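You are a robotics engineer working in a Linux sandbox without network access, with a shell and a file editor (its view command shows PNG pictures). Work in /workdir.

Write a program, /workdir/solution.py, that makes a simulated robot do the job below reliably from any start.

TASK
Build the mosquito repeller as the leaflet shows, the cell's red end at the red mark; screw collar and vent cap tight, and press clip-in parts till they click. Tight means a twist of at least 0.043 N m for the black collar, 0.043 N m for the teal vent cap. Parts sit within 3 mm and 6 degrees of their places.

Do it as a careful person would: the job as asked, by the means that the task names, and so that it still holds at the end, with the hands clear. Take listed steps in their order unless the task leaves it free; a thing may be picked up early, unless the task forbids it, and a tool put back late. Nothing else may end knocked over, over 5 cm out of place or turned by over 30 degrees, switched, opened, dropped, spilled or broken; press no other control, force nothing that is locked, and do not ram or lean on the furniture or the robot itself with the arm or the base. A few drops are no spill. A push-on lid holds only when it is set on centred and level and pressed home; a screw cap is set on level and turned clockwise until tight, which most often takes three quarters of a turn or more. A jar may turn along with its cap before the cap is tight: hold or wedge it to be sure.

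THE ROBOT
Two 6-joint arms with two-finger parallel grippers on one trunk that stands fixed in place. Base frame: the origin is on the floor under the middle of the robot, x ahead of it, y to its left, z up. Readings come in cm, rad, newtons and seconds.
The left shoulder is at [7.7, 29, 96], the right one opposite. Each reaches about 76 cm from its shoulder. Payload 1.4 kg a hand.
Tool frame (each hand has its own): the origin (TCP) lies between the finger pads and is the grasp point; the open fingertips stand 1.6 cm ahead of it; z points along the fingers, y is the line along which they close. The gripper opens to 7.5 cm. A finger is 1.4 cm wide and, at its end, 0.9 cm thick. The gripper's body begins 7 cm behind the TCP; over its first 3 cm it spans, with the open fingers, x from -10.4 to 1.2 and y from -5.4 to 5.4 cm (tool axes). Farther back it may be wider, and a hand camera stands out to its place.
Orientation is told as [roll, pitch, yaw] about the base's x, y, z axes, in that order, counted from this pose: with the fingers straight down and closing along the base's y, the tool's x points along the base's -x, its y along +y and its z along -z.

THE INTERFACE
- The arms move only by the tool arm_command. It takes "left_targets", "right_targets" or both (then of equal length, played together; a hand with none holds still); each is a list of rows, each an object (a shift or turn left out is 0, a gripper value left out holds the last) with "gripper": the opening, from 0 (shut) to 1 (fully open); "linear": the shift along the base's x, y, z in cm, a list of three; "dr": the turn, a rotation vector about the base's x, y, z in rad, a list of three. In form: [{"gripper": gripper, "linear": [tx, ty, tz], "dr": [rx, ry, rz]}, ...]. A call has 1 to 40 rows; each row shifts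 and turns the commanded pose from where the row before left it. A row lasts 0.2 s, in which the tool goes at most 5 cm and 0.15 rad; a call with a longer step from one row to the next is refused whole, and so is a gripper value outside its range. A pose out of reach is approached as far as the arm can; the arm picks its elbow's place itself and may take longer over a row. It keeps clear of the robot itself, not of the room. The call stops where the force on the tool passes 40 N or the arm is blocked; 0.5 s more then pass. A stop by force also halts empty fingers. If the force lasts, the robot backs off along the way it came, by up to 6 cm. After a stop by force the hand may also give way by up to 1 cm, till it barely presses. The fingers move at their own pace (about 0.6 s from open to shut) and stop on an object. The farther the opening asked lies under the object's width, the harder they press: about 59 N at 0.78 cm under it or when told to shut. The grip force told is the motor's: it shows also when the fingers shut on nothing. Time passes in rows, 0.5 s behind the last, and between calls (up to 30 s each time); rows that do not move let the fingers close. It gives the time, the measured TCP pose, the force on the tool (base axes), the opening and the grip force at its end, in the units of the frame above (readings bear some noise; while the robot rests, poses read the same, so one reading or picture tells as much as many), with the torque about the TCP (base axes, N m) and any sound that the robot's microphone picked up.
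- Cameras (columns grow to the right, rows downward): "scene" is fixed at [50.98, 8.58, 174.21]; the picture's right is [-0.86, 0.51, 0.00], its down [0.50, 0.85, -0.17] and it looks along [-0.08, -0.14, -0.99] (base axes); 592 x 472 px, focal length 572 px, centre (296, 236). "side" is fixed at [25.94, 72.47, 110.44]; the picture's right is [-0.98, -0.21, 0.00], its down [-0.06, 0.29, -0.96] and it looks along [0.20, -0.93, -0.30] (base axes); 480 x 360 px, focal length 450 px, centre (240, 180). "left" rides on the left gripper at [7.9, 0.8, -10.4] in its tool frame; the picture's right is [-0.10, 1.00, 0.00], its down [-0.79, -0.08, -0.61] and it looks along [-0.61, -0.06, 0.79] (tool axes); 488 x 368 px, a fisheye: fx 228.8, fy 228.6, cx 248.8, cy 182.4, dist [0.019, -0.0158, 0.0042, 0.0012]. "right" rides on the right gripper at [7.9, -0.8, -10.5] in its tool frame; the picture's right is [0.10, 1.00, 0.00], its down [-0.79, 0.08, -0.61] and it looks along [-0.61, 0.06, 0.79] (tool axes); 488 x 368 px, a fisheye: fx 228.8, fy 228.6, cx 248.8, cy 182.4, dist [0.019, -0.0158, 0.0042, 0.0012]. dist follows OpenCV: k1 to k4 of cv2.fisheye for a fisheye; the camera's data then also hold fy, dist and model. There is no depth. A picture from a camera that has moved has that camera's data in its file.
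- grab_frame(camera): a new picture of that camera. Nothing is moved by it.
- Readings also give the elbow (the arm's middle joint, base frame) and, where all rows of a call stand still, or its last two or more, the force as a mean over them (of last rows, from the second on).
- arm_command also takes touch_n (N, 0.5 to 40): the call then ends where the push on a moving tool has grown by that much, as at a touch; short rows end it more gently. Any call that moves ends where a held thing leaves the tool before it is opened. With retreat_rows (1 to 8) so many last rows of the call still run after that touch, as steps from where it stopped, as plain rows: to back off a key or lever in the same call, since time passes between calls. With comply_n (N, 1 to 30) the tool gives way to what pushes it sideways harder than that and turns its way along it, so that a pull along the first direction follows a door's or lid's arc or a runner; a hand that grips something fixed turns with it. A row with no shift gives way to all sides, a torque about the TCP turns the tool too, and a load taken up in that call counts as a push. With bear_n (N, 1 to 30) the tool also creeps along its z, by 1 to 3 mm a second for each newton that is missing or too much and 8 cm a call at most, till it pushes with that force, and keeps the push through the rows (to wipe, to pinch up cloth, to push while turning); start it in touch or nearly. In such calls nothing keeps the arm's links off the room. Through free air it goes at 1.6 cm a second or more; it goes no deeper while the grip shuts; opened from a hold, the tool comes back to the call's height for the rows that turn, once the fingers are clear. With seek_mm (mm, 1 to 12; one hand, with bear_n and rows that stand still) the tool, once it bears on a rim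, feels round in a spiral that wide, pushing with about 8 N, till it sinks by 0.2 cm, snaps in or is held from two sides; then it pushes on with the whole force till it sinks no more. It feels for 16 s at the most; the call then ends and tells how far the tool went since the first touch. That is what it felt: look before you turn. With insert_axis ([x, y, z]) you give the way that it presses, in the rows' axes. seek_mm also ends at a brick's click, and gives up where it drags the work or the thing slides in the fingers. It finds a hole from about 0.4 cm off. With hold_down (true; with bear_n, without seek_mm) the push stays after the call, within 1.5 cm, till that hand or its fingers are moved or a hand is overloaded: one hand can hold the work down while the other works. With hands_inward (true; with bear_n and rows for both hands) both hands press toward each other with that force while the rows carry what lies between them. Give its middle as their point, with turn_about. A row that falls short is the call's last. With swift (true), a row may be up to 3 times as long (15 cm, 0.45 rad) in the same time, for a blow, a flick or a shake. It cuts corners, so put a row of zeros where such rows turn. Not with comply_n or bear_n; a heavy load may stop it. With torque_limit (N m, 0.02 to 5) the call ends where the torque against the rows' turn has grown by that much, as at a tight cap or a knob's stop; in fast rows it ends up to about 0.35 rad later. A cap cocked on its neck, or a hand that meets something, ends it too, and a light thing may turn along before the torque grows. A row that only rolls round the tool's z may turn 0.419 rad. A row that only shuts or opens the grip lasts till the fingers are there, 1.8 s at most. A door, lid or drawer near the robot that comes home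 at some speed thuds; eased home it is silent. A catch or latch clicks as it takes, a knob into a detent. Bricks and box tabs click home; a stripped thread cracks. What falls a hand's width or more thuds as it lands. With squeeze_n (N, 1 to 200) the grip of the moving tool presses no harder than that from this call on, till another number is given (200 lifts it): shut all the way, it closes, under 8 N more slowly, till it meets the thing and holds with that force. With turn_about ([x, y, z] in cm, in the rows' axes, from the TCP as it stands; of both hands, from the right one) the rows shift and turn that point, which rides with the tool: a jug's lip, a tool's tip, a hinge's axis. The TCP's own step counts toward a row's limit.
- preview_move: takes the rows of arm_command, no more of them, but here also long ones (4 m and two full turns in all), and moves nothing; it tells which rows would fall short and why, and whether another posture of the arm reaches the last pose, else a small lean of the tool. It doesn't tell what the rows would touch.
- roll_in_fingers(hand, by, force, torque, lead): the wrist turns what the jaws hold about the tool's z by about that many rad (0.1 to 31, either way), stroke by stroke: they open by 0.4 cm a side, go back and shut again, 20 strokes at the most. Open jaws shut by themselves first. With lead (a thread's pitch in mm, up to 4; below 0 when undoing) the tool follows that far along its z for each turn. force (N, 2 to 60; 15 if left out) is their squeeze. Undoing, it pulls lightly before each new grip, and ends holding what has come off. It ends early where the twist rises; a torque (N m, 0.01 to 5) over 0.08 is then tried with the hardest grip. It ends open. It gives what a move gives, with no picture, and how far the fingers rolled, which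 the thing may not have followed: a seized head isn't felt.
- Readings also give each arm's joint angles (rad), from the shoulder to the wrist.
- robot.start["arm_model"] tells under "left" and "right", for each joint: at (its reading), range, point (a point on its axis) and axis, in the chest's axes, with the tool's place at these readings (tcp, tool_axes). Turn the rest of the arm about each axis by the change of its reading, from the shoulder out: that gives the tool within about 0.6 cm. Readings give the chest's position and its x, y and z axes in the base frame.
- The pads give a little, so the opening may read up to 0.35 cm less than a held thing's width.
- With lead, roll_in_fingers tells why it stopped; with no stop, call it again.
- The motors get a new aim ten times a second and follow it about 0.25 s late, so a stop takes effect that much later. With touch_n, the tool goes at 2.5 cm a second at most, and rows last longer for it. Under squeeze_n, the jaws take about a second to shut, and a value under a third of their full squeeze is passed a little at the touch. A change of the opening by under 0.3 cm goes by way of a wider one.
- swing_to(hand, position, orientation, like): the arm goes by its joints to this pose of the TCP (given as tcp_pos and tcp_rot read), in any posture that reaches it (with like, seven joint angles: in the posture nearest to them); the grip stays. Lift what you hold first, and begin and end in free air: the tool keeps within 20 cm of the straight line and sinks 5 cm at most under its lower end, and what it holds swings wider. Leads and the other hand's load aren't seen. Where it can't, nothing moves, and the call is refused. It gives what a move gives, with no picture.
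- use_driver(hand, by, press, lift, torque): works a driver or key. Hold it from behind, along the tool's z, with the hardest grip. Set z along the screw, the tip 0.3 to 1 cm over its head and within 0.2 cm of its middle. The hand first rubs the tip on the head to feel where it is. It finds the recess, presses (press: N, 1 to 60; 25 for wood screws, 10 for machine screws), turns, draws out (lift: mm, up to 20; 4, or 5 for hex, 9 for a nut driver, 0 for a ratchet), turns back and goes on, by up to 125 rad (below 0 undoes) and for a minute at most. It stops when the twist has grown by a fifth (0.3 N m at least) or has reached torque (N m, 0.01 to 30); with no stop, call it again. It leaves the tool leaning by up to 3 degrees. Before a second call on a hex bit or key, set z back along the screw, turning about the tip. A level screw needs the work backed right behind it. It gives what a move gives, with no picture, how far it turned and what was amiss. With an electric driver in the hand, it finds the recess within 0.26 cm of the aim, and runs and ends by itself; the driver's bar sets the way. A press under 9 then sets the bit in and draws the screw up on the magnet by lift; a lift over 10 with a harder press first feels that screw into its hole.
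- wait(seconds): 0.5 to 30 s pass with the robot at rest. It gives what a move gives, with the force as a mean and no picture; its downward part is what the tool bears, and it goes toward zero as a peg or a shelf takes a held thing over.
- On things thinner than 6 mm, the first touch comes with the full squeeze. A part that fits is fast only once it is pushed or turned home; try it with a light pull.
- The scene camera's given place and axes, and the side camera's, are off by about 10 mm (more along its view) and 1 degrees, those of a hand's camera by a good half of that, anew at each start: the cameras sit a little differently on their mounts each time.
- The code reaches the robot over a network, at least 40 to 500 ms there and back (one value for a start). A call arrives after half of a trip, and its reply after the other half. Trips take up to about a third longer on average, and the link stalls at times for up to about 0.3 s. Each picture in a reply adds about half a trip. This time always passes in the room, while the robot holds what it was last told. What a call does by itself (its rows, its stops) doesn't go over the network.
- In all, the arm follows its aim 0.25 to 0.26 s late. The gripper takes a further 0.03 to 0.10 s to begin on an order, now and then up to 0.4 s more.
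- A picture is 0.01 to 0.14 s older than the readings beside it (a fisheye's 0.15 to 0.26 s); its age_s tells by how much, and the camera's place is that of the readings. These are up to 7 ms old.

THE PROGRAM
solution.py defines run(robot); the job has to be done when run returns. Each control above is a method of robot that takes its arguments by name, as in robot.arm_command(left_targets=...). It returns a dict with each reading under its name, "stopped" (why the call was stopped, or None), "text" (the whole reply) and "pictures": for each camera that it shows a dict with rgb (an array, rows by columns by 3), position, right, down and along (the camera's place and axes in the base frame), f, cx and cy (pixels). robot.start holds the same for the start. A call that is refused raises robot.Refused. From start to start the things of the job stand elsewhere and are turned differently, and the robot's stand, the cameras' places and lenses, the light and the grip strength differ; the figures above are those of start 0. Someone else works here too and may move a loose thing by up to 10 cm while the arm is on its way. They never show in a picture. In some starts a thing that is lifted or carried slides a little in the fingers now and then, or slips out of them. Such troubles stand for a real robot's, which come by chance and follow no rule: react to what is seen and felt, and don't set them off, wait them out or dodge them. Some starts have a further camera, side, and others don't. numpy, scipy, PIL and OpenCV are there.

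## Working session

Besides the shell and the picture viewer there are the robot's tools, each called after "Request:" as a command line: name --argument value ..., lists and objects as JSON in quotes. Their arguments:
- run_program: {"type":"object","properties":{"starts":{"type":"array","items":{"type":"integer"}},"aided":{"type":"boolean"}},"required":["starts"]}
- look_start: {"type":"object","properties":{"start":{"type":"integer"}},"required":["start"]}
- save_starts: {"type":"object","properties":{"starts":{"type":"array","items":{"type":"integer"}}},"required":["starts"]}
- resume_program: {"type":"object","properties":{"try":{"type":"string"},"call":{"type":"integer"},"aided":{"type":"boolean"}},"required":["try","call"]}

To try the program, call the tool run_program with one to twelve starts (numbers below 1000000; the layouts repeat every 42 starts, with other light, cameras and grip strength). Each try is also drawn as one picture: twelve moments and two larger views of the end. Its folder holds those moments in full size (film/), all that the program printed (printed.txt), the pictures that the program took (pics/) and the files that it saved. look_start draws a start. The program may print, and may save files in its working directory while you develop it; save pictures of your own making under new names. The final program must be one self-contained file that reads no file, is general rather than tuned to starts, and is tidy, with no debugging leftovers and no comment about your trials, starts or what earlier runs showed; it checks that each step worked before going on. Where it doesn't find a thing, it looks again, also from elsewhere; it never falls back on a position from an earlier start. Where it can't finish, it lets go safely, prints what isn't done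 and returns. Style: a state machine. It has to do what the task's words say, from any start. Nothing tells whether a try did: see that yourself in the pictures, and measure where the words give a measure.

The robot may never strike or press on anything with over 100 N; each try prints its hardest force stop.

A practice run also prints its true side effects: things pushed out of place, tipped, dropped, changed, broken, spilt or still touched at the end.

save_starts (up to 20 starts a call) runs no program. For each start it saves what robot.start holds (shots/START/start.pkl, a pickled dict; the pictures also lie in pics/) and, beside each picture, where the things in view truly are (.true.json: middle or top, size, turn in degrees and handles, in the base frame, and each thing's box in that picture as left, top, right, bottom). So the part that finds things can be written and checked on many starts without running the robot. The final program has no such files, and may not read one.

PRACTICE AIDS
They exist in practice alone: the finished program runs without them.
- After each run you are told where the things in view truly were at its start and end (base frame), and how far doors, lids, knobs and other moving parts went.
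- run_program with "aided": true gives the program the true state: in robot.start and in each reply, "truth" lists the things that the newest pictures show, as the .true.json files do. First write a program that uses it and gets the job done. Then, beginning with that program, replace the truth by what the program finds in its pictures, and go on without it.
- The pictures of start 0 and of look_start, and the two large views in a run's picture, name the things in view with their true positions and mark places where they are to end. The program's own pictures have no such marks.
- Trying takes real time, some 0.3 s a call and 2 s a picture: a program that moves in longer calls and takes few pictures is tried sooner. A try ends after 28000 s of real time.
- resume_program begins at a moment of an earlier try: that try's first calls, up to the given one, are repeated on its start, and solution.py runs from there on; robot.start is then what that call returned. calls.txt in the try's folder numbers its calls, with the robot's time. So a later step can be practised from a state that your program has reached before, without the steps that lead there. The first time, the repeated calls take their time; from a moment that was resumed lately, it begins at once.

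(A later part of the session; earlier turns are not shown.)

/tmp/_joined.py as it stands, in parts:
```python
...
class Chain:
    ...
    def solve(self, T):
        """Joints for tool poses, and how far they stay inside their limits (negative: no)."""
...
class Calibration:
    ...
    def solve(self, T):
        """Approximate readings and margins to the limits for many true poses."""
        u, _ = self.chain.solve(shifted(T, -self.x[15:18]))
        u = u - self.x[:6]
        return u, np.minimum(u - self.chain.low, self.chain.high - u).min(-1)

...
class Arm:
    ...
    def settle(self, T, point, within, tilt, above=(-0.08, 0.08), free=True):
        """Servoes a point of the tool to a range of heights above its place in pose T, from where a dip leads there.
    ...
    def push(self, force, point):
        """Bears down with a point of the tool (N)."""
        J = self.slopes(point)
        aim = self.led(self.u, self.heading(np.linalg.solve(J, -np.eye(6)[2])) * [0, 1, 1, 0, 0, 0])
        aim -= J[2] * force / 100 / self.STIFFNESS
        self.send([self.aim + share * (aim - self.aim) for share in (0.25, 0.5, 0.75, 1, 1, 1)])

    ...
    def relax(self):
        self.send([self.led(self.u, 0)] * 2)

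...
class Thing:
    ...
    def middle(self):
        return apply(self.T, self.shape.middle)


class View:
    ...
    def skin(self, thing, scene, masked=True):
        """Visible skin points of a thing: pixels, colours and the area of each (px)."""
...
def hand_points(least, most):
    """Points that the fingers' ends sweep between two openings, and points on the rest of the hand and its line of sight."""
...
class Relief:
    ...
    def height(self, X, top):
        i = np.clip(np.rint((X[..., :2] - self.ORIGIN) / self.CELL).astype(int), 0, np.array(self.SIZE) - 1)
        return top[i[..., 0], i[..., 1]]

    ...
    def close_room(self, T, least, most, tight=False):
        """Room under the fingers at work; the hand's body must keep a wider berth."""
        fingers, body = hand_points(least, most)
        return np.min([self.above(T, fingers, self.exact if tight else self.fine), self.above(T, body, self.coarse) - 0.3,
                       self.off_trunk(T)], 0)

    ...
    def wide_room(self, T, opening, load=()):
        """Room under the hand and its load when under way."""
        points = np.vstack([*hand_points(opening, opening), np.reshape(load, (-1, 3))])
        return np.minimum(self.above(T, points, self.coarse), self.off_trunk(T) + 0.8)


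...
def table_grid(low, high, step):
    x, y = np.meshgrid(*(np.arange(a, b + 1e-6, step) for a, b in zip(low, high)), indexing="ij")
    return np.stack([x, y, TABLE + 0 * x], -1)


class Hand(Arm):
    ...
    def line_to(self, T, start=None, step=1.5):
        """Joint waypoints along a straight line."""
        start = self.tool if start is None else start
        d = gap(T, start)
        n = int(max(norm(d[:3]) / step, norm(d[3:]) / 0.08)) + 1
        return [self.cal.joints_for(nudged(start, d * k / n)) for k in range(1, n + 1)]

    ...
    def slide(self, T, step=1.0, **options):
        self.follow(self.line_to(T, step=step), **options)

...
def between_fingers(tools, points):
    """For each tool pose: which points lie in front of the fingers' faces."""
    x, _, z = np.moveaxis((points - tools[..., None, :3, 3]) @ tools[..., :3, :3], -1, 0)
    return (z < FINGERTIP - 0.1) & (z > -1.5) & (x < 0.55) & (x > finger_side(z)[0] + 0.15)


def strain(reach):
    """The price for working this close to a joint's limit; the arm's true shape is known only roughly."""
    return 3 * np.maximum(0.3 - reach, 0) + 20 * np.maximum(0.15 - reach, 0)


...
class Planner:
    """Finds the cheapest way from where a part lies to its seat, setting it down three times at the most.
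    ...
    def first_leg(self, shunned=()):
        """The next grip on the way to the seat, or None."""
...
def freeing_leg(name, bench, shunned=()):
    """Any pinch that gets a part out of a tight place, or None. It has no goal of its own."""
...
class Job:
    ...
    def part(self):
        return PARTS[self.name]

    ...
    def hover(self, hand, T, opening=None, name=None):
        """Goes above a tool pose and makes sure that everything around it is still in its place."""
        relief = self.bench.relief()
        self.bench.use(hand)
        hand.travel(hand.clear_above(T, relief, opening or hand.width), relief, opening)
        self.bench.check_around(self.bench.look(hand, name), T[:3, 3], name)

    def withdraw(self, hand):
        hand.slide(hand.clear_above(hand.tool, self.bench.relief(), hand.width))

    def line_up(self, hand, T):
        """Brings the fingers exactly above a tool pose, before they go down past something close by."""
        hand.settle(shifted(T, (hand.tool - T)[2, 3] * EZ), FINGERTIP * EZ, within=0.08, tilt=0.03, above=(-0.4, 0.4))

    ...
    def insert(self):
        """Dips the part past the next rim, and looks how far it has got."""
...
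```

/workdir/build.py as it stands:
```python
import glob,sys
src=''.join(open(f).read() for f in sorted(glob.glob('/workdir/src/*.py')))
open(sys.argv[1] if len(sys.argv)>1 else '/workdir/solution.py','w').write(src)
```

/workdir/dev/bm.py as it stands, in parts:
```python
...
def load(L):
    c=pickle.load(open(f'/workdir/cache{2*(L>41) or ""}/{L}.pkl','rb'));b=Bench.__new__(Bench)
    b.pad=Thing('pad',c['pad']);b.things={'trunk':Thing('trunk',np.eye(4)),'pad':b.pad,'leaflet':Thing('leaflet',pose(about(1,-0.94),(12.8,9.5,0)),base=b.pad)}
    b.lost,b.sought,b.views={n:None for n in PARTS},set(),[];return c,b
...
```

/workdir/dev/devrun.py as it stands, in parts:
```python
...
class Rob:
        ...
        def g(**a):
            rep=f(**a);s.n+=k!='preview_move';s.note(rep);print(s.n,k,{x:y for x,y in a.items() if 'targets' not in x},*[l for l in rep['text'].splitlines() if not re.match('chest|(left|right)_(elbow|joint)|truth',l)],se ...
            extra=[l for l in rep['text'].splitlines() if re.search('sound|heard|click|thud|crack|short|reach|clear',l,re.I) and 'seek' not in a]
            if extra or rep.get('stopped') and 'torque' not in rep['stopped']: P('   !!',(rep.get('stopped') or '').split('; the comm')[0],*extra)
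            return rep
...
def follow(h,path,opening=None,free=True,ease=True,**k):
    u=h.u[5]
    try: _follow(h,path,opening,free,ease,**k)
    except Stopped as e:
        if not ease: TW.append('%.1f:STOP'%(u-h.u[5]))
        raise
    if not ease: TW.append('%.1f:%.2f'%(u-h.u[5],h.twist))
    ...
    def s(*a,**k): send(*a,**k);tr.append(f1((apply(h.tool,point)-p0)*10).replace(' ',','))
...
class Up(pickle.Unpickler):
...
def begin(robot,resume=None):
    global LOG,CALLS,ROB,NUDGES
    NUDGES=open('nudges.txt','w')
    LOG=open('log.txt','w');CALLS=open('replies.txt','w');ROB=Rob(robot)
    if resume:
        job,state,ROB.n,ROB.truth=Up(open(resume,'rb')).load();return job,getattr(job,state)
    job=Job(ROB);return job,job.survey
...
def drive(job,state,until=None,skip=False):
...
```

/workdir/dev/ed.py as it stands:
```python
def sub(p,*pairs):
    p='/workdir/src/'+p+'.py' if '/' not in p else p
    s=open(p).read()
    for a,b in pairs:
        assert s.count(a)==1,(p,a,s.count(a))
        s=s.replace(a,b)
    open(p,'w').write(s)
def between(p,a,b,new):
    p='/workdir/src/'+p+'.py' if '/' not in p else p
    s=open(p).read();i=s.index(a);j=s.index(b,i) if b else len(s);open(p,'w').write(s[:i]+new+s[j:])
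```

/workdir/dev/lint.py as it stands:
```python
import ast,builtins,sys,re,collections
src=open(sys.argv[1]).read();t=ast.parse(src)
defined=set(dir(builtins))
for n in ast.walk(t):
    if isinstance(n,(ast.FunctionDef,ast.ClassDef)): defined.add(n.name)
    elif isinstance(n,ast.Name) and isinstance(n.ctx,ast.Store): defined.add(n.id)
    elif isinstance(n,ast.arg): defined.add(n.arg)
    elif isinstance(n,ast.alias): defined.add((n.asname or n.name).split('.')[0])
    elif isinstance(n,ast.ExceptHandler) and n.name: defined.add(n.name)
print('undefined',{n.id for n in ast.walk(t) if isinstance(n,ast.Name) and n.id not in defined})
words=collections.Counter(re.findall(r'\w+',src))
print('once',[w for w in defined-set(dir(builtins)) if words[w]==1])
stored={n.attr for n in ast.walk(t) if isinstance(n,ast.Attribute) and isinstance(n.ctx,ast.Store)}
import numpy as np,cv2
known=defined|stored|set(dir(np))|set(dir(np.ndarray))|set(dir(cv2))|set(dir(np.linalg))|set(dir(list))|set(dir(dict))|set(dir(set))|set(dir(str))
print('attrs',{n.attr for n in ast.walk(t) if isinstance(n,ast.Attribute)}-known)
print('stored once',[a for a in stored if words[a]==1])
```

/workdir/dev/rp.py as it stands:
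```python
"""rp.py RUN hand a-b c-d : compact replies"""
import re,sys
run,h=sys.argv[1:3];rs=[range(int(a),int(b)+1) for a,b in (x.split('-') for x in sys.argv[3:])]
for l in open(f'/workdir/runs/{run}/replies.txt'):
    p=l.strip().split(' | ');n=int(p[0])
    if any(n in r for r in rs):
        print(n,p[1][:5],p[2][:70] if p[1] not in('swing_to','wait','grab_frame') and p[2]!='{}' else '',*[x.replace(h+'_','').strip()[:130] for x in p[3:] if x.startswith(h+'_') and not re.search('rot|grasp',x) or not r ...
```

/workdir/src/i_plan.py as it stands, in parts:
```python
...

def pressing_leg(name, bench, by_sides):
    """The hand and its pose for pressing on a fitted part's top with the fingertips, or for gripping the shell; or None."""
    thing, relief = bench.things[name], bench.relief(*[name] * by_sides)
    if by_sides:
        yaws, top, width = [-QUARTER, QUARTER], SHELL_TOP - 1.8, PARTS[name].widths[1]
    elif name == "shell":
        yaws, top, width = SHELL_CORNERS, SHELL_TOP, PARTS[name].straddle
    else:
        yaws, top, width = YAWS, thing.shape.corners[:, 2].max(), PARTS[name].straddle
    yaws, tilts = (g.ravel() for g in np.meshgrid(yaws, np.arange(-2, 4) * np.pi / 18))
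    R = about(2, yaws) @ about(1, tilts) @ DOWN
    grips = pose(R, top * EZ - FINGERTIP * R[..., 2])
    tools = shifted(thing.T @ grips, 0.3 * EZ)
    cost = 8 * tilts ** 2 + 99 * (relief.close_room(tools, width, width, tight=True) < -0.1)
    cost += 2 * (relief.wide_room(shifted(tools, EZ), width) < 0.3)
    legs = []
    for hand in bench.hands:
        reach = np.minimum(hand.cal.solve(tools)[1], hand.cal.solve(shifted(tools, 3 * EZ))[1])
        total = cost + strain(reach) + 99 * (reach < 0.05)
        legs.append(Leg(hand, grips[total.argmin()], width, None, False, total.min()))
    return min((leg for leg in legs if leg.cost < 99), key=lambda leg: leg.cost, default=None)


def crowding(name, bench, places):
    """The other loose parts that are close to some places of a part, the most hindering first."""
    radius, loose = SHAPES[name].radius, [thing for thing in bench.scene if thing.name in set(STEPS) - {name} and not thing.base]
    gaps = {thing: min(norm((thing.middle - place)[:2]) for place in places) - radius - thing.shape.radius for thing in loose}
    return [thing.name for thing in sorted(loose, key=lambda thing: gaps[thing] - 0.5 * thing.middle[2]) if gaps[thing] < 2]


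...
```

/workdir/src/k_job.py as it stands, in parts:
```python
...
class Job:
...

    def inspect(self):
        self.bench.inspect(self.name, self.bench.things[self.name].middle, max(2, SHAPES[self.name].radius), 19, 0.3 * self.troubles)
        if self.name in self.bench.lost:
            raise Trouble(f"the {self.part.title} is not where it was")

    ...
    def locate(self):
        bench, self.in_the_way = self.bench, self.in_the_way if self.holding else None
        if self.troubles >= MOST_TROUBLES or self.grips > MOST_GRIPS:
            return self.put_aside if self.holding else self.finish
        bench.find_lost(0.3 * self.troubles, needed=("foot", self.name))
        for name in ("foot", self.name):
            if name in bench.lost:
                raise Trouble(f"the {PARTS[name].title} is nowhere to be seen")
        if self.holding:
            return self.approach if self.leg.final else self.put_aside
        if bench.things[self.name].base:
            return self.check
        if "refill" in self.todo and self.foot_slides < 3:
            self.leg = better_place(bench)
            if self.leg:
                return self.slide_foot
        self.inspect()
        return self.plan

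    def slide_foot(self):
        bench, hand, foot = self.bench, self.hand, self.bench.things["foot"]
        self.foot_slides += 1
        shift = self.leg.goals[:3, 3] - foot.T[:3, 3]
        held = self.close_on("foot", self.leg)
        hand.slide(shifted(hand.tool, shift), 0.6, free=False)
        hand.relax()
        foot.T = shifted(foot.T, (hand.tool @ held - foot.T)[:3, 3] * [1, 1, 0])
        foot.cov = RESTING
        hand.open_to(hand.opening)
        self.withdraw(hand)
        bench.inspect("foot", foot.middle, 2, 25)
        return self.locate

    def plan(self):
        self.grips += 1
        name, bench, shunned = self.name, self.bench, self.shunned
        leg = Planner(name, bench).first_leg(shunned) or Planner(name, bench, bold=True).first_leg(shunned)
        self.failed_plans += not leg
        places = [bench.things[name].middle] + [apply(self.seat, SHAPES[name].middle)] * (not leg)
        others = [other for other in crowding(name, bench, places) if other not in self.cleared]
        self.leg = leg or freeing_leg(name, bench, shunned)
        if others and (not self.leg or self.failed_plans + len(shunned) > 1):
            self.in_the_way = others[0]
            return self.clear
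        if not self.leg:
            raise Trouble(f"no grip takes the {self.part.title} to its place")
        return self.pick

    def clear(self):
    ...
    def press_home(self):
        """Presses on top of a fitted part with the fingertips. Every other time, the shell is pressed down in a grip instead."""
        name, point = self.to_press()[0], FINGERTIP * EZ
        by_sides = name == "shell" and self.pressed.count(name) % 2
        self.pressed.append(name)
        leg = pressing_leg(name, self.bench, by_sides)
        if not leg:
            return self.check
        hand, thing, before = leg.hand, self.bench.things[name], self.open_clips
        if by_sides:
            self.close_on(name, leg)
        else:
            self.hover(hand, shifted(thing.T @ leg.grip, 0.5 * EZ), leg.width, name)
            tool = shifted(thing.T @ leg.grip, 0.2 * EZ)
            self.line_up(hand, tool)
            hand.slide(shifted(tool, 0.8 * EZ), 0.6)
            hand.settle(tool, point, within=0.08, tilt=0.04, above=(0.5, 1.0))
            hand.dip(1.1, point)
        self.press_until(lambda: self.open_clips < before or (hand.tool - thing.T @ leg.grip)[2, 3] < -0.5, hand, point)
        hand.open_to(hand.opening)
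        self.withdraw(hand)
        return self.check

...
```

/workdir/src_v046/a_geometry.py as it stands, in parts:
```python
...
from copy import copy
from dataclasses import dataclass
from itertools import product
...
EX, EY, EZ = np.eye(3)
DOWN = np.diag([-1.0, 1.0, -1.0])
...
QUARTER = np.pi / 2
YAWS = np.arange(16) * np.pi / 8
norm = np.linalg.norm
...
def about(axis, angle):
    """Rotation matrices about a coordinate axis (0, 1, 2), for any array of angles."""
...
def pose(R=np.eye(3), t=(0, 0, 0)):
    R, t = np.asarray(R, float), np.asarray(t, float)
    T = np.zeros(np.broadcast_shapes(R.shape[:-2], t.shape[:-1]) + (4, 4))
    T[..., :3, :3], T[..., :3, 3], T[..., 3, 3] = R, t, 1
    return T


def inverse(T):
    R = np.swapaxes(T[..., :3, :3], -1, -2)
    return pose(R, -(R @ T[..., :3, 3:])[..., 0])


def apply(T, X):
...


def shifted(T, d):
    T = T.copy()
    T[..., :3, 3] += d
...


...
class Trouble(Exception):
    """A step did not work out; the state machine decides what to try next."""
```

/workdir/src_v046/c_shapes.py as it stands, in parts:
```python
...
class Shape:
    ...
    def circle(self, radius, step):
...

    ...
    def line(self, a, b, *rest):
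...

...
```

```bash
cd /workdir/dev && cat > _e.py <<'E'
from ed import *
between('i_plan','def pressing_leg','def crowding','''def fingertip_leg(bench, thing, relief, frame, yaws, width, shift=0 * EZ):
    """The hand and its pose on a thing that bring the fingertips to a frame's origin, and on by a shift; or None."""
    yaws, tilts = (g.ravel() for g in np.meshgrid(yaws, np.arange(-2, 4) * np.pi / 18))
    R = about(2, yaws) @ about(1, tilts) @ DOWN
    grips = inverse(thing.T) @ frame @ pose(R, -FINGERTIP * R[..., 2])
    tools = shifted(thing.T @ grips, 0.3 * EZ)
    cost = 8 * tilts ** 2 + 99 * (relief.close_room(tools, width, width, tight=True) < -0.1)
    cost += 2 * (relief.wide_room(shifted(tools, EZ), width) < 0.3)
    legs = []
    for hand in bench.hands:
        reach = np.min([hand.cal.solve(shifted(tools, d))[1] for d in (0 * EZ, 3 * EZ, shift)], 0)
        total = cost + strain(reach) + 99 * (reach < 0.05)
        legs.append(Leg(hand, grips[total.argmin()], width, None, False, total.min()))
    return min((leg for leg in legs if leg.cost < 99), key=lambda leg: leg.cost, default=None)


def pressing_leg(name, bench, by_sides):
    """A way to press on a fitted part's top with the fingertips, or to grip the shell; or None."""
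    thing, relief = bench.things[name], bench.relief(*[name] * by_sides)
    if by_sides:
        yaws, top, width = [-QUARTER, QUARTER], SHELL_TOP - 1.8, PARTS[name].widths[1]
    elif name == "shell":
        yaws, top, width = SHELL_CORNERS, SHELL_TOP, PARTS[name].straddle
    else:
        yaws, top, width = YAWS, thing.shape.corners[:, 2].max(), PARTS[name].straddle
    return fingertip_leg(bench, thing, relief, thing.T @ pose(t=top * EZ), yaws, width)


def dragging_leg(name, bench):
    """The shut fingertips on top of a part, with a goal for it further from the trunk and from other things; or None."""
    thing, relief = bench.things[name], bench.relief(name)
    X = apply(thing.T, thing.shape.skin[::1 + len(thing.shape.skin) // 400, :3])
    shifts = (table_grid((0, -6), (6, 6), 1.0) * [1, 1, 0]).reshape(-1, 3)
    swept, lengths = X + (shifts[:, None] * np.linspace(0.2, 1, 9)[:, None])[:, :, None], norm(shifts, axis=1)
    cost = np.maximum(27 - thing.middle[0] - shifts[:, 0], 0) + 0.2 * lengths
    cost += 10 * (relief.height(swept[:, -1], relief.coarse) > X[:, 2].min() + 0.5).mean(1)
    cost += 99 * ((relief.height(swept, relief.exact) > swept[..., 2] + 0.5).any((1, 2)) | (lengths < 2.5))
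    top = X[norm((X - thing.middle)[:, :2], axis=1) < 0.6, 2].max(initial=thing.middle[2])
    shift = shifts[cost.argmin()]
    leg = fingertip_leg(bench, thing, relief, pose(t=(*thing.middle[:2], top)), YAWS, 0.0, shift)
    return replace(leg, goals=shifted(thing.T, shift)) if leg and cost.min() < 99 else None


''')
sub('k_job',('''        if not self.leg:
            raise Trouble(f"no grip takes the {self.part.title} to its place")
        return self.pick
''','''        if self.leg:
            return self.pick
        self.leg = dragging_leg(name, bench)
        if not self.leg:
            raise Trouble(f"no grip takes the {self.part.title} to its place")
        return self.drag

    def drag(self):
        """Pulls a part that no grip can take into the open."""
        hand, thing = self.hand, self.bench.things[self.name]
        shift = (self.leg.goals - thing.T)[:3, 3]
        self.touch_top(self.name, self.leg)
        hand.push(3, FINGERTIP * EZ)
        bearing = shifted(hand.tool, -0.5 * EZ)
        hand.follow(hand.line_to(shifted(bearing, shift), bearing, 0.5), free=False)
        hand.relax()
        thing.T, self.shunned, self.failed_plans = shifted(thing.T, shift), [], 0
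        self.withdraw(hand)
        self.bench.inspect(self.name, thing.middle - shift / 2, 5, 22)
        return self.locate
'''),
('''        else:
            self.hover(hand, shifted(thing.T @ leg.grip, 0.5 * EZ), leg.width, name)
            tool = shifted(thing.T @ leg.grip, 0.2 * EZ)
            self.line_up(hand, tool)
            hand.slide(shifted(tool, 0.8 * EZ), 0.6)
            hand.settle(tool, point, within=0.08, tilt=0.04, above=(0.5, 1.0))
            hand.dip(1.1, point)
''','''        else:
            self.touch_top(name, leg)
'''),
('''    def inspect(self):
''','''    def touch_top(self, name, leg):
        """Brings the fingertips down on a part."""
        hand, thing = leg.hand, self.bench.things[name]
        self.hover(hand, shifted(thing.T @ leg.grip, 0.5 * EZ), leg.width, name)
        tool = shifted(thing.T @ leg.grip, 0.2 * EZ)
        self.line_up(hand, tool)
        hand.slide(shifted(tool, 0.8 * EZ), 0.6)
        hand.settle(tool, FINGERTIP * EZ, within=0.08, tilt=0.04, above=(0.5, 1.0))
        hand.dip(1.1, FINGERTIP * EZ)

    def inspect(self):
'''))
E
python3 _e.py; grep -n "import" ../src/a_geometry.py; sed -i 's/from dataclasses import dataclass$/from dataclasses import dataclass, replace/' ../src/a_geometry.py; cat > _t.py <<'E'
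import sys;sys.path.insert(0,'/workdir/dev')
from devrun import *
job,state,n,truth=Up(open('/workdir/runs/046_start916/ck0256.pkl','rb')).load()
b=job.bench
for k in range(3):
    leg=dragging_leg('cover',b);t=b.things['cover']
    print(leg.hand.name,np.round(t.T@leg.grip,2),(leg.goals-t.T)[:3,3],leg.cost)
    t.T=leg.goals
    l=Planner('cover',b).first_leg() or Planner('cover',b,True).first_leg()
    print(l and (l.hand.name,l.final,l.cost))
    if l: break
E
OMP_NUM_THREADS=1 python3 _t.py; sed -n 120,200p devrun.py
```

```text
8:from copy import copy
9:from dataclasses import dataclass
10:from itertools import product
12:import cv2
13:import numpy as np
14:from scipy.spatial.transform import Rotation
right [[ -0.94   0.    -0.34  21.55]
 [ -0.     1.     0.   -25.17]
 [  0.34  -0.    -0.94  78.66]
 [  0.     0.     0.     1.  ]] [ 6. -5.  0.] 0.9747757433174674
None
right [[ -1.     0.     0.    27.  ]
 [ -0.     1.     0.   -30.17]
 [  0.    -0.    -1.    78.75]
 [  0.     0.     0.     1.  ]] [ 2. -2.  0.] 0.0
('right', False, np.float64(7.236318058879288))
    job=Job(ROB);return job,job.survey
def status(job):
    h=job.leg.hand;o=[]
    if h.held and job.leg.final:
        try:
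            o+=[f1(job.offset()*10),'r%.1f/%.1f'%(job.carrier.rating,h.held.rating)]
            t,f=ROB.truth.get(job.name),ROB.truth.get('foot')
            foot=job.bench.things['foot'];W=h.tool@h.held.T
            e=(apply(W,h.held.shape.middle)-foot.middle)-(np.array(t['centre'])-f['centre']);x=unit(h.tool[:3,0]*[1,1,0])
            o+=['err',f1(np.array([e@x,e@np.cross(x,EZ),e[2]])*10),'t%.0f'%np.degrees(np.arccos(W[2,2]))]
        except Exception: pass
    return o+[true_rel(job.name)[10+len(job.name):]]
CHAINS=[STEPS,STEPS[:4],STEPS[4:8],('refill',*STEPS[8:])]
def start_number(): return int(os.getcwd().split('start')[-1])
def drive(job,state,until=None,skip=False):
    while state:
        n=state.__name__;o=[]
        if n=='finish' and skip and len(job.todo)>1:
            P('SKIP',job.name)
            if job.holding: job.hand.open_to(4);job.withdraw(job.hand)
            gone={job.name}
            for k in STEPS:
                if PARTS[k].carrier in gone: gone.add(k)
            job.todo=[k for k in job.todo if k not in gone];job.begin_part()
            if job.todo: state=job.locate;continue
        if n=='pick': o=[job.name,job.leg.hand.name,'final' if job.leg.final else 'free' if job.leg.goals is None else 'stop',f'tilt={np.degrees(np.arccos(min(1,-(squared_up(job.name,job.bench.things[job.name].T)@job.leg.grip)[2,2]))):.0f}',job.leg.cost]
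        elif n in VERBOSE: o=status(job)
        if n not in('locate','plan','approach','set_down','align','insert','sink','stroke','wind_back','check','next_part') or not QUIET:
            if TW: P('  twists',*TW);TW.clear()
            P(f'{n.upper()} #{ROB.n}',*o)
        if n not in('stroke','wind_back'): checkpoint(job,state)
        if ROB.clock>LIMIT: P('LIMIT');return
        if until and until(job,state): return
        try: state=job.step(state)
        except Exception: P(traceback.format_exc()[-700:]);return
VERBOSE=('align','insert','sink','press','screw','release','caught')
class Todo(list):
    def __contains__(s,n): return list.__contains__(s,n) or n=='refill' and len(s)==s.first
```

```bash
cd /workdir/dev && cat > _e.py <<'E'
from ed import *
sub('i_plan',("table_grid((0, -6), (6, 6), 1.0)","table_grid((0, -8), (9, 8), 1.0)"),("np.maximum(27 - thing.middle[0]","np.maximum(31 - thing.middle[0]"))
sub('k_job',("thing.middle - shift / 2, 5, 22)","thing.middle - shift / 2, 2 + norm(shift) / 2, 22)"))
E
python3 _e.py; OMP_NUM_THREADS=1 python3 _t.py; cd ..; python3 build.py /tmp/s.py && python3 dev/lint.py /tmp/s.py; cat > solution.py <<'E'
import sys
sys.path.insert(0,'/workdir/dev')
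import devrun as D
from devrun import *
D.QUIET=False;D.LIMIT=2750
def run(robot):
    job,state=begin(robot,'/workdir/runs/046_start916/ck0240.pkl')
    for h in job.bench.hands: h.mount_matches=[99]*8;h.told_mount=h.mount
    job.troubles=0
    drive(job,state,until=lambda j,s: D.ROB.n>330 or s.__name__=='set_down')
E
grep -n "ck0240\|^24[01] " runs/046_start916/calls.txt | cut -c1-200; cd dev; N=5 OMP_NUM_THREADS=1 python3 smoke.py 046_start916 256 plan "[(setattr(h,'mount_matches',[99]*8)) for h in job.bench.hands]" 2>&1 | tail -20
```

```text
right [[ -0.94   0.    -0.34  21.55]
 [ -0.     1.     0.   -25.17]
 [  0.34  -0.    -0.94  78.66]
 [  0.     0.     0.     1.  ]] [ 9. -8.  0.] 0.9747757433174674
('right', False, np.float64(7.0806596945833284))
undefined set()
once []
attrs {'as_euler', 'arm_command', 'grab_frame', 'permutation', 'from_matrix', 'as_matrix', 'setter', 'swing_to', 'from_rotvec', 'from_euler', 'default_rng', 'wait', 'Refused', 'integers', 'as_rotvec'}
stored once []
240:240 612.0 s grab_frame
241:241 616.1 s arm_command
PLAN #256
DRAG #256
  #259 look r NOLOC [0.0 0.0 0.0 0.0 0.0 0.0] cover -0.16 [-11.8 -3.8 0.0 0.1 -0.1 1.1]
no longer in its place: cell cover
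RECOVER #259
LOCATE #261
  search cover None 
  #264 look r NOLOC [0.0 0.0 0.0 0.0 0.0 0.0]
  #267 look r NOLOC [0.0 0.0 0.0 0.0 0.0 0.0]
  #270 look r NOLOC [0.0 0.0 0.0 0.0 0.0 0.0]
  #273 look r NOLOC [0.0 0.0 0.0 0.0 0.0 0.0]
  #277 look l NOLOC [0.0 0.0 0.0 0.0 0.0 0.0]
  #280 look l NOLOC [0.0 0.0 0.0 0.0 0.0 0.0]
  #283 look l NOLOC [0.0 0.0 0.0 0.0 0.0 0.0]
  #286 look l NOLOC [0.0 0.0 0.0 0.0 0.0 0.0]
  search cover None 
the cell cover is nowhere to be seen
RECOVER #286
LOCATE #288
```

Request:
resume_program --try "046_start916" --call 240 --aided true

```text
start 916: the program ran to its end; ended at 785 s after 94 calls; force stops 0; side effects: none; picture: runs/047_start916/film.png
truly, at the start (base frame, cm): weighted heater foot middle [27.3, 19.3, 76.6], turned -150.0 degrees; green heater cell middle [39.8, -18.5, 77.1], turned -90.0 degrees; amber refill middle [41.0, -5.7, 79.1], turned -90.0 degrees; beige wick middle [41.0, -12.0, 79.4], turned -90.0 degrees; teal cell cover middle [21.8, -24.8, 76.2], turned -178.0 degrees; white wick holder middle [26.3, 2.3, 76.5], turned -90.0 degrees; black collar middle [31.6, -10.4, 77.5], turned 44.0 degrees; white heater shell middle [41.0, 2.3, 80.1], turned -90.0 degrees; brown heating ring middle [42.7, 12.5, 76.1], turned -116.0 degrees; teal vent cap middle [33.3, 2.3, 77.6], turned -90.0 degrees; orange button cap middle [26.3, -5.7, 76.6], turned -90.0 degrees; green lamp lens middle [34.2, -27.8, 75.8], turned -12.0 degrees; grey parts pad middle [33.8, -7.5, 75.7], turned -90.0 degrees; mosquito repeller leaflet middle [56.5, 2.0, 88.3], turned -90.0 degrees
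truly, at the end (base frame, cm): weighted heater foot middle [27.3, 19.2, 76.6], turned -150.0 degrees; green heater cell middle [27.8, -1.9, 77.3], turned -90.0 degrees; amber refill middle [41.0, -5.7, 79.1], turned -90.0 degrees; beige wick middle [41.0, -12.0, 79.4], turned -90.0 degrees; teal cell cover middle [20.8, -24.8, 75.9], turned 176.0 degrees; white wick holder middle [26.4, 2.2, 76.5], turned -97.0 degrees; black collar middle [31.6, -10.4, 77.5], turned 44.0 degrees; white heater shell middle [41.0, 2.3, 80.1], turned -90.0 degrees; brown heating ring middle [42.7, 12.5, 76.1], turned -116.0 degrees; teal vent cap middle [33.3, 2.3, 77.6], turned -90.0 degrees; orange button cap middle [26.4, -5.7, 76.6], turned -90.0 degrees; green lamp lens middle [34.2, -27.8, 75.8], turned -12.0 degrees; grey parts pad middle [33.8, -7.5, 75.7], turned -90.0 degrees; mosquito repeller leaflet middle [56.5, 2.0, 88.3], turned -90.0 degrees
```

```bash
cd /workdir && cut -c1-170 runs/047_start916/log.txt; cut -c1-260 runs/047_start916/replies.txt | grep -v "grab_frame" | sed -n 8,30p | sed 's/left_[a-z_]*: [^|]*| //g' | cut -c1-220
```

```text
RECOVER #240
LOCATE #242
SLIDE_FOOT #242
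  #246 look l  [-0.3 -0.7 -1.1 0.4 -0.2 -0.8] foot 1.05 [0.1 -4.1 0.0 -0.1 0.0 0.6]
  #249 look l  [0.3 -0.7 0.2 0.0 -0.1 0.0] foot 1.04 [-0.0 -0.2 0.0 -0.1 0.0 -0.5]
   !! stopped in row 4 (left hand): the held thing left the tool
the left arm did not get through: stopped in row 4 (left hand): the held thing left the tool; the commanded pose is now the measured one
RECOVER #257
LOCATE #260
SLIDE_FOOT #260
  #263 look l  [-0.4 -0.4 0.1 0.2 -0.0 0.0] foot 1.07 [-0.7 -1.7 0.0 -0.1 0.0 0.3]
  #266 look l  [0.1 -0.7 -0.3 -0.0 -0.0 0.1] foot 1.05 [-0.2 -0.0 0.0 -0.1 0.0 -0.1]
   !! stopped in row 6 (left hand): the held thing left the tool
the left arm did not get through: stopped in row 6 (left hand): the held thing left the tool; the commanded pose is now the measured one
RECOVER #274
LOCATE #277
SLIDE_FOOT #277
  #280 look l  [-0.4 -1.1 -0.0 0.1 -0.1 -0.3] foot 1.08 [-0.3 -1.3 0.0 -0.1 0.0 0.4]
  #283 look l  [0.0 -0.5 -0.1 -0.1 0.0 0.1] foot 1.05 [0.1 0.1 0.0 -0.0 0.0 0.1]
   !! stopped in row 5 (left hand): the held thing left the tool
the left arm did not get through: stopped in row 5 (left hand): the held thing left the tool; the commanded pose is now the measured one
RECOVER #292
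LOCATE #295
  #299 look r  [1.8 0.8 1.1 0.3 -0.2 -0.2]
  #303 look r  [2.1 0.3 0.5 0.3 -0.4 -0.1]
  search cover 1.34 [-0.5 -0.3 0.5] tilt 33/35 yaw -180/-179.0
PLAN #303
PICK #303 cover right free tilt=15 3.98
  #306 look r  [1.5 0.2 -0.0 -0.1 -0.2 -0.0] cover 1.33 [0.6 -0.2 0.7 -0.9 -1.6 0.1]
  #310 look r  [-0.2 -0.2 0.5 -0.1 0.2 0.1] cover 0.85 [-4.1 -0.4 -1.4 2.2 3.0 -1.2]
the fingers missed the cell cover
RECOVER #324
LOCATE #327
  #331 look r  [1.7 0.6 0.5 0.3 -0.4 0.0]
  #334 look r  [1.0 -0.6 0.0 -0.1 -0.1 -0.0]
  search cover 1.33 [-0.7 -0.8 0.4] tilt 20/22 yaw 176/176.0
PLAN #334
250 | arm_command | {} | clock: 626.4 | right_tcp_pos: [28.43,
251 | arm_command | {'squeeze_n': 40} | clock: 629.6 | left_mean force: [-0.08, 0.02, -0.14] | left_gripper_widt
252 | arm_command | {} | clock: 631.0 | left_mean force: [0.11, -0.01, -0.13] | left_g
253 | arm_command | {} | clock: 633.1 | right_tcp_pos: [28.44, -
254 | arm_command | {} | clock: 634.4 | right_tcp_pos: [28
255 | arm_command | {'squeeze_n': 40} | clock: 636.7 | left_mean force: [0.38, -0.11, -0.28] | left_gripper_
256 | arm_command | {} | clock: 638.2 | right_tcp_pos: [
257 | swing_to | {'hand': 'left', 'position': [31.257237485058578, 21.375601589186616, 79.62243460230798], 'like': [0.38, 0.4, 0.0, 2.135, 0.639, 1.517, -0.541], 'orientation': [-0.0625757986854617, -0.001423790790201717
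258 | arm_command | {} | clock: 640.8 | left_mean force: [1.06, 0.77, 0.82] | left_
259 | arm_command | {} | clock: 642.9 | right_tcp_pos: [2
260 | arm_command | {} | clock: 644.7 | left_mean force: [-0.09, 0.46, -1.63] | le
261 | arm_command | {} | clock: 647.0 | right_tcp_pos: [28.36
262 | wait | {'seconds': 0.5} | clock: 648.3 | left_mean force: [0.56, 0.26, -0.97] | left_gripper_width: 7.3 |
264 | arm_command | {} | clock: 651.2 | right_tcp_pos: [28.
265 | wait | {'seconds': 0.5} | clock: 652.5 | left_mean force: [0.19, 0.55, 0.42] | 
267 | arm_command | {} | clock: 656.0 | right_tcp_pos: [28.3
268 | arm_command | {'squeeze_n': 40} | clock: 659.2 | left_mean force: [-1.14, 0.62, 0.16] | left_gripper_widt
269 | arm_command | {} | clock: 661.1 | left_mean force: [-1.24, 0.83, 0.03] | left
270 | arm_command | {} | clock: 663.1 | right_tcp_pos: [28.2
271 | arm_command | {} | clock: 664.3 | right_tcp_pos: [28.
272 | arm_command | {'squeeze_n': 40} | clock: 666.5 | left_mean force: [-0.8, 0.32, -0.05] | left_gripper_w
273 | arm_command | {} | clock: 668.4 | right_tcp_pos: [28.25,
274 | swing_to | {'hand': 'left', 'position': [31.50253514901944, 20.823987034256533, 79.71502840044229], 'like': [0.398, 0.438, 0.0, 2.079, 0.689, 1.522, -0.525], 'orientation': [-0.07306687914398458, 0.0309018889905809
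```

```bash
cd /workdir && cat > solution.py <<'E'
import sys
sys.path.insert(0,'/workdir/dev')
import devrun as D
from devrun import *
D.QUIET=False;D.LIMIT=2750
def run(robot):
    job,state=begin(robot,'/workdir/runs/046_start916/ck0240.pkl')
    for h in job.bench.hands: h.mount_matches=[99]*8;h.told_mount=h.mount
    job.troubles=0;job.foot_slides=3;lib.freeing_leg=lambda *a:None
    drive(job,state,until=lambda j,s: D.ROB.n>310 or s.__name__=='pick')
E
```

```text
(no output)
```

Request:
resume_program --try "046_start916" --call 240 --aided true

```text
start 916: the program ran to its end; ended at 779 s after 76 calls; force stops 0; side effects: none; picture: runs/048_start916/film.png
truly, at the start (base frame, cm): weighted heater foot middle [27.3, 19.3, 76.6], turned -150.0 degrees; green heater cell middle [39.8, -18.5, 77.1], turned -90.0 degrees; amber refill middle [41.0, -5.7, 79.1], turned -90.0 degrees; beige wick middle [41.0, -12.0, 79.4], turned -90.0 degrees; teal cell cover middle [21.8, -24.8, 76.2], turned -178.0 degrees; white wick holder middle [26.3, 2.3, 76.5], turned -90.0 degrees; black collar middle [31.6, -10.4, 77.5], turned 44.0 degrees; white heater shell middle [41.0, 2.3, 80.1], turned -90.0 degrees; brown heating ring middle [42.7, 12.5, 76.1], turned -116.0 degrees; teal vent cap middle [33.3, 2.3, 77.6], turned -90.0 degrees; orange button cap middle [26.3, -5.7, 76.6], turned -90.0 degrees; green lamp lens middle [34.2, -27.8, 75.8], turned -12.0 degrees; grey parts pad middle [33.8, -7.5, 75.7], turned -90.0 degrees; mosquito repeller leaflet middle [56.5, 2.0, 88.3], turned -90.0 degrees
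truly, at the end (base frame, cm): weighted heater foot middle [27.3, 19.3, 76.6], turned -150.0 degrees; green heater cell middle [27.8, -1.9, 77.3], turned -90.0 degrees; amber refill middle [41.0, -5.7, 79.1], turned -90.0 degrees; beige wick middle [41.0, -12.0, 79.4], turned -90.0 degrees; teal cell cover middle [20.9, -25.1, 75.9], turned -179.0 degrees; white wick holder middle [26.4, 2.2, 76.5], turned -97.0 degrees; black collar middle [31.6, -10.4, 77.5], turned 44.0 degrees; white heater shell middle [41.0, 2.3, 80.1], turned -90.0 degrees; brown heating ring middle [42.7, 12.5, 76.1], turned -116.0 degrees; teal vent cap middle [33.3, 2.3, 77.6], turned -90.0 degrees; orange button cap middle [26.4, -5.7, 76.6], turned -90.0 degrees; green lamp lens middle [34.2, -27.8, 75.8], turned -12.0 degrees; grey parts pad middle [33.8, -7.5, 75.7], turned -90.0 degrees; mosquito repeller leaflet middle [56.5, 2.0, 88.3], turned -90.0 degrees
```

```bash
cd /workdir; cut -c1-170 runs/048_start916/log.txt; python3 dev/rp.py 048_start916 right 250-275 | grep -v grab | cut -c1-150
```

```text
RECOVER #240
LOCATE #242
  #245 look r  [2.0 -0.3 0.9 0.1 -0.4 0.0]
  #249 look r  [2.3 0.5 0.6 0.3 -0.4 -0.2]
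  search cover 1.34 [-0.6 -0.5 0.7] tilt 34/35 yaw -180/-179.0
PLAN #249
DRAG #249
  #252 look r  [1.0 -0.9 -0.5 -0.1 -0.1 0.0] cover 1.32 [0.3 -0.1 0.1 -0.3 -0.4 0.1]
  #272 look r  [0.6 1.0 1.1 0.4 -0.3 -0.1]
  #275 look r  [0.4 0.4 1.7 0.3 -0.1 -0.1]
  search cover 0.76 [-1.2 -0.3 0.7] tilt 22/22 yaw 1/-179.0
  #278 look r  [1.3 -0.6 -0.7 -0.2 -0.2 0.1]
  #281 look r  [1.1 1.3 0.5 0.3 -0.1 0.0]
  search cover 1.24 [-1.0 -0.4 0.6] tilt 21/22 yaw 1/-179.0
LOCATE #281
  #284 look r  [0.8 -0.5 0.3 -0.1 -0.2 -0.0]
  #287 look r  [0.7 -0.3 -0.1 -0.0 -0.0 0.0]
  search cover 1.30 [-0.7 -0.4 0.3] tilt 20/22 yaw 1/-179.0
PLAN #287
DRAG #287
  #291 look r  [0.9 0.0 0.3 0.1 -0.0 0.0] cover 1.22 [-0.1 -0.0 0.4 -0.4 0.8 0.0]
  #306 look r  [0.7 1.4 1.0 0.3 -0.3 -0.1]
  #309 look r  [0.1 0.4 1.4 0.2 -0.0 0.0]
  search cover 0.83 [-1.1 -0.6 0.5] tilt 26/22 yaw -179/-179.0
  #312 look r  [1.1 0.6 0.1 0.1 -0.2 -0.0]
  #316 look r  [1.4 0.9 0.8 0.3 -0.3 -0.0]
  search cover 1.25 [-1.0 -0.6 0.5] tilt 26/22 yaw -179/-179.0
LOCATE #316
250 arm_c  tcp_pos: [21.54, -24.48, 80.46] ft_force: [-1.0, -1.1, 0.8] ft_torque: [0.0, 0.05, -0.03] gripper_width: 0.0
251 wait  tcp_pos: [21.54, -24.48, 80.46] ft_force: [-0.1, -1.0, 1.3] mean force: [-0.65, -0.27, 0.67] ft_torque: [0.02, 0.04, -0.04] gripper_width: 0
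253 arm_c  tcp_pos: [21.73, -24.52, 80.28] ft_force: [-3.3, -0.1, 1.4] ft_torque: [0.0, 0.0, 0.02] gripper_width: 0.0
254 arm_c  tcp_pos: [21.74, -24.52, 80.28] ft_force: [-2.8, -0.3, 2.1] ft_torque: [-0.01, -0.01, 0.01] gripper_width: 0.0
255 arm_c  tcp_pos: [21.74, -24.52, 80.28] ft_force: [-1.8, -0.4, 1.8] ft_torque: [-0.03, -0.03, 0.03] gripper_width: 0.0
256 arm_c  tcp_pos: [21.74, -24.52, 80.28] ft_force: [-2.1, -0.9, 0.8] ft_torque: [0.04, 0.03, -0.01] gripper_width: 0.0
257 arm_c  tcp_pos: [21.66, -24.53, 80.23] ft_force: [-3.4, -1.2, 0.7] ft_torque: [0.01, -0.03, 0.01] gripper_width: 0.0
258 arm_c  tcp_pos: [21.69, -24.49, 79.48] ft_force: [0.4, -0.6, 1.9] ft_torque: [0.01, 0.07, 0.08] gripper_width: 0.0
259 arm_c  tcp_pos: [22.41, -24.33, 79.34] ft_force: [-0.1, -0.7, -1.6] ft_torque: [0.0, 0.02, 0.02] gripper_width: 0.0
260 arm_c  tcp_pos: [22.41, -24.36, 79.35] ft_force: [0.2, 0.2, -1.6] ft_torque: [0.01, 0.01, -0.04] gripper_width: 0.0
261 arm_c  tcp_pos: [22.43, -24.34, 79.38] ft_force: [-0.4, -1.8, -0.5] ft_torque: [0.03, 0.02, 0.03] gripper_width: 0.0
262 arm_c  tcp_pos: [22.36, -24.36, 79.42] ft_force: [0.9, -1.1, -1.0] ft_torque: [-0.04, -0.01, -0.01] gripper_width: 0.0
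263 arm_c  tcp_pos: [22.37, -24.36, 79.43] ft_force: [0.2, -0.2, -0.2] ft_torque: [-0.02, 0.01, 0.01] gripper_width: 0.0
264 arm_c  tcp_pos: [21.96, -24.41, 78.9] ft_force: [1.3, -0.9, 12.6] ft_torque: [-0.01, -0.1, 0.04] gripper_width: 0.0
265 arm_c  tcp_pos: [21.95, -24.4, 78.87] ft_force: [0.4, -1.0, 10.4] mean force: [0.1, -0.97, 10.54] ft_torque: [0.03, -0.03, 0.05] gripper_width: 0.
266 arm_c  tcp_pos: [31.27, -31.32, 78.3] ft_force: [-0.9, 1.2, 1.1] ft_torque: [-0.03, -0.02, -0.02] gripper_width: 0.0
267 arm_c  tcp_pos: [31.25, -31.22, 78.31] ft_force: [-3.9, 1.1, 1.2] ft_torque: [-0.04, -0.07, -0.01] gripper_width: 0.0
268 arm_c  tcp_pos: [31.29, -31.15, 80.12] ft_force: [1.8, -0.7, -1.5] ft_torque: [-0.03, -0.02, -0.03] gripper_width: 0.0
269 arm_c  tcp_pos: [31.14, -31.16, 80.35] ft_force: [-0.6, 0.4, -2.4] ft_torque: [-0.05, -0.04, 0.02] gripper_width: 0.0
270 arm_c  tcp_pos: [26.05, -27.3, 86.34] ft_force: [3.3, 0.3, -0.4] ft_torque: [-0.04, 0.04, 0.01] gripper_width: 0.0
271 wait  tcp_pos: [26.05, -27.31, 86.34] ft_force: [2.7, 0.1, -0.9] mean force: [2.82, -0.21, -0.55] ft_torque: [-0.01, 0.02, 0.03] gripper_width: 0.
273 arm_c  tcp_pos: [24.54, -28.59, 86.19] ft_force: [2.9, -0.3, -0.4] ft_torque: [-0.01, 0.04, -0.06] gripper_width: 0.0
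274 wait  tcp_pos: [24.53, -28.6, 86.19] ft_force: [2.0, -0.7, 0.7] mean force: [1.57, 0.01, -0.05] ft_torque: [0.02, 0.04, -0.03] gripper_width: 0.0
```

```bash
cd /workdir/dev && grep -n -A12 "def cover\|\"cover\"" ../src/c_shapes.py | head -30; cat > _t.py <<'E'
import sys;sys.path.insert(0,'/workdir/dev')
from devrun import *
job,state,n,truth=Up(open('/workdir/runs/047_start916/ck0303.pkl','rb')).load()
b=job.bench;t=b.things['cover'];leg=freeing_leg('cover',b)
T=t.T@leg.grip;print(np.round(T,2),leg.width,leg.cost);print(np.round(t.T,2))
X=apply(t.T,np.vstack([t.shape.skin[:,:3],t.shape.edges[:,:3]]))
im=np.full((500,1000,3),255,np.uint8)
f,_=hand_points(leg.width,leg.width+1);F=apply(T,f);m=between_fingers(T,X)
for k,(a,c) in enumerate(((0,18),(1,-33))):
    for P_,col in ((X,(200,150,0)),(X[m],(0,160,0)),(F,(0,0,255))):
        for p in P_: cv2.circle(im,(int(500*k+(p[a]-c)*45),int(480-(p[2]-75)*45)),2,col,-1)
cv2.line(im,(0,480),(1000,480),0);cv2.imwrite('/workdir/v/a.png',im)
E
OMP_NUM_THREADS=1 python3 _t.py; cd ..; python3 dev/rp.py 047_start916 right 307-324 | grep -v grab | cut -c1-150
```

```text
33:    def cover(self, points, normals, area, colour):
34-        colour = self.colour if colour is None else colour
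35-        rest = [[area / len(points), colour]] * len(points)
36-        self.skin = np.vstack([self.skin, np.hstack([points, np.broadcast_to(normals, points.shape), rest])])
37-
38-    def solid(self, normals, offsets, hull):
39-        self.solids.append((normals, offsets))
40-        self.hulls.append(hull)
41-        self.corners = np.vstack(self.hulls)
42-        self.middle = (self.corners.min(0) + self.corners.max(0)) / 2
43-        self.radius = norm(self.corners - self.middle, axis=1).max()
44-        outside = self.skin[:, :3] + 0.02 * self.skin[:, 3:6]
45-        self.skin = self.skin[~np.any([(outside @ N.T < b).all(1) for N, b in self.solids], 0)]
--
168:    "cover": with_pins(Shape(TEAL, 0.3).box((-1.35, -4.4, 0.55), (1.35, 4.4, 1.9), 0.2, open_below=True)
169-                       .patch((0, 0, 0.55), (0, 4.15, 0), (1.08, 0, 0), DARK, TEAL), 0.55, [(0, -3.91), (0, 3.91)]),
170-    "lens": plug_shape(LIME, 0.62, 0.35, 0.62, 1.6, 0.1),
171-    "button": plug_shape(AMBER, 0.87, 0.56, 0.62, 1.6, 0.12),
172-    "refill": Shape(AMBER, 0.25).box((-1.8, -1.5, 0), (1.8, 1.5, 4.26), 0.46).drum(0.9, 4.2, 5.4).hole(0.567, 5.4)
173-    .patch((0, -1.5, 2.75), (1.2, 0, 0), (0, 0, 0.95), colour=WHITE).patch((0, 1.5, 2.75), (-1.2, 0, 0), (0, 0, 0.95), colour=WHITE),
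174-    "holder": plug_shape(WHITE, 0.83, 0.54, 0.6, 1.4).hole(0.335, 1.4).hole(0.335, 0, up=-1),
175-    "collar": Shape(BLACK, 0.2).drum(1.29, 0, 2.2).hole(0.48, 2.2, kind=MARK).hole(1.0, 0, up=-1, kind=MARK),
176-    "wick": Shape(BEIGE, 0.3).drum(0.35, 0, 8.5),
177-    "shell": Shape(WHITE, 0.3).box((-2.8, -2.5, 0), (2.8, 2.5, SHELL_TOP), 0.12).drum(1.98, 6.8, 7.4)
178-    .patch((0, -2.5, 2.7), (0.45, 0, 0), (0, 0, 1.2), colour=AMBER).patch((0, 2.5, 2.7), (-0.45, 0, 0), (0, 0, 1.2), colour=AMBER)
179-    .hole(1.69, 7.4, kind=MARK).patch((0, 0, 0), (0, 2.2, 0), (2.5, 0, 0), DARK),
180-    "ring": with_pins(Shape(BROWN, 0.2).drum(1.42, 0.42, 2.2).hole(0.53, 2.2, colour=BROWN).hole(0.53, 0.42, up=-1, colour=BROWN)
[[ -0.99  -0.01  -0.17  23.8 ]
 [  0.02   0.98  -0.2  -28.51]
 [  0.17  -0.2   -0.97  77.77]
 [  0.     0.     0.     1.  ]] 0.5867301796141433 2.4823341989044194
[[ -0.84   0.01  -0.55  22.17]
 [ -0.    -1.    -0.01 -25.32]
 [ -0.55  -0.01   0.84  75.36]
 [  0.     0.     0.     1.  ]]
307 arm_c  tcp_pos: [23.31, -27.34, 79.49] ft_force: [0.8, -0.9, 0.4] ft_torque: [0.02, 0.06, 0.01] gripper_width: 3.0
308 arm_c  tcp_pos: [23.21, -27.62, 78.11] ft_force: [-0.8, 0.4, 0.5] ft_torque: [-0.03, 0.04, 0.0] gripper_width: 3.0
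309 wait  tcp_pos: [23.22, -27.61, 78.11] ft_force: [-0.9, 0.2, 0.8] mean force: [-1.27, 0.19, 1.01] ft_torque: [0.02, 0.03, -0.04] gripper_width: 3.0
311 arm_c  tcp_pos: [23.54, -27.72, 77.31] ft_force: [1.6, 1.2, 0.3] ft_torque: [-0.01, 0.01, -0.01] gripper_width: 3.0
312 arm_c  tcp_pos: [22.87, -27.93, 77.18] ft_force: [-2.5, -0.4, 0.4] ft_torque: [0.03, 0.01, 0.0] gripper_width: 3.0
313 arm_c  tcp_pos: [22.93, -27.97, 77.2] ft_force: [-1.2, -0.8, 0.6] ft_torque: [0.03, 0.02, 0.02] gripper_width: 3.0
314 arm_c  tcp_pos: [22.98, -27.93, 77.19] ft_force: [-3.0, -2.1, 0.3] ft_torque: [0.01, -0.07, -0.06] gripper_width: 3.0
315 arm_c  tcp_pos: [23.04, -27.94, 77.2] ft_force: [-2.1, -1.2, 0.2] ft_torque: [0.05, -0.01, 0.02] gripper_width: 3.0
316 arm_c {'squeeze_n': 40} tcp_pos: [23.05, -27.92, 77.2] ft_force: [-3.0, -0.2, 0.7] mean force: [-2.76, -1.07, 0.45] ft_torque: [0.0, 0.0, 0.03] gr
317 arm_c  tcp_pos: [23.07, -27.95, 77.2] ft_force: [-2.4, 0.2, 0.2] mean force: [-2.49, -0.93, 0.23] ft_torque: [-0.01, -0.04, 0.04] gripper_width: 3
318 arm_c  tcp_pos: [22.76, -28.01, 76.88] ft_force: [-3.3, -1.5, 4.4] ft_torque: [0.1, -0.06, -0.03] gripper_width: 3.0
319 arm_c  tcp_pos: [22.77, -27.99, 76.89] ft_force: [-3.8, -1.4, 3.2] ft_torque: [0.01, -0.06, 0.0] gripper_width: 3.0
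320 arm_c {'squeeze_n': 40} tcp_pos: [22.79, -27.97, 76.9] ft_force: [-2.2, -0.7, 2.3] mean force: [-2.52, -0.89, 2.11] ft_torque: [0.01, 0.02, 0.03] 
321 arm_c  tcp_pos: [22.79, -27.97, 76.9] ft_force: [-2.0, -1.1, 2.8] mean force: [-1.48, -0.62, 1.98] ft_torque: [0.11, -0.01, -0.01] gripper_width: 
322 arm_c  tcp_pos: [22.79, -27.97, 76.85] ft_force: [-1.7, -0.9, 7.9] ft_torque: [0.12, -0.08, -0.05] gripper_width: 3.0
323 arm_c  tcp_pos: [22.81, -27.99, 76.89] ft_force: [-3.6, -1.4, 2.3] ft_torque: [0.03, -0.06, -0.04] gripper_width: 3.01
324 arm_c {'squeeze_n': 40} tcp_pos: [22.78, -27.96, 76.85] ft_force: [-1.9, -0.7, 0.3] mean force: [-2.81, -1.19, 1.59] ft_torque: [0.0, 0.02, 0.02] 
```

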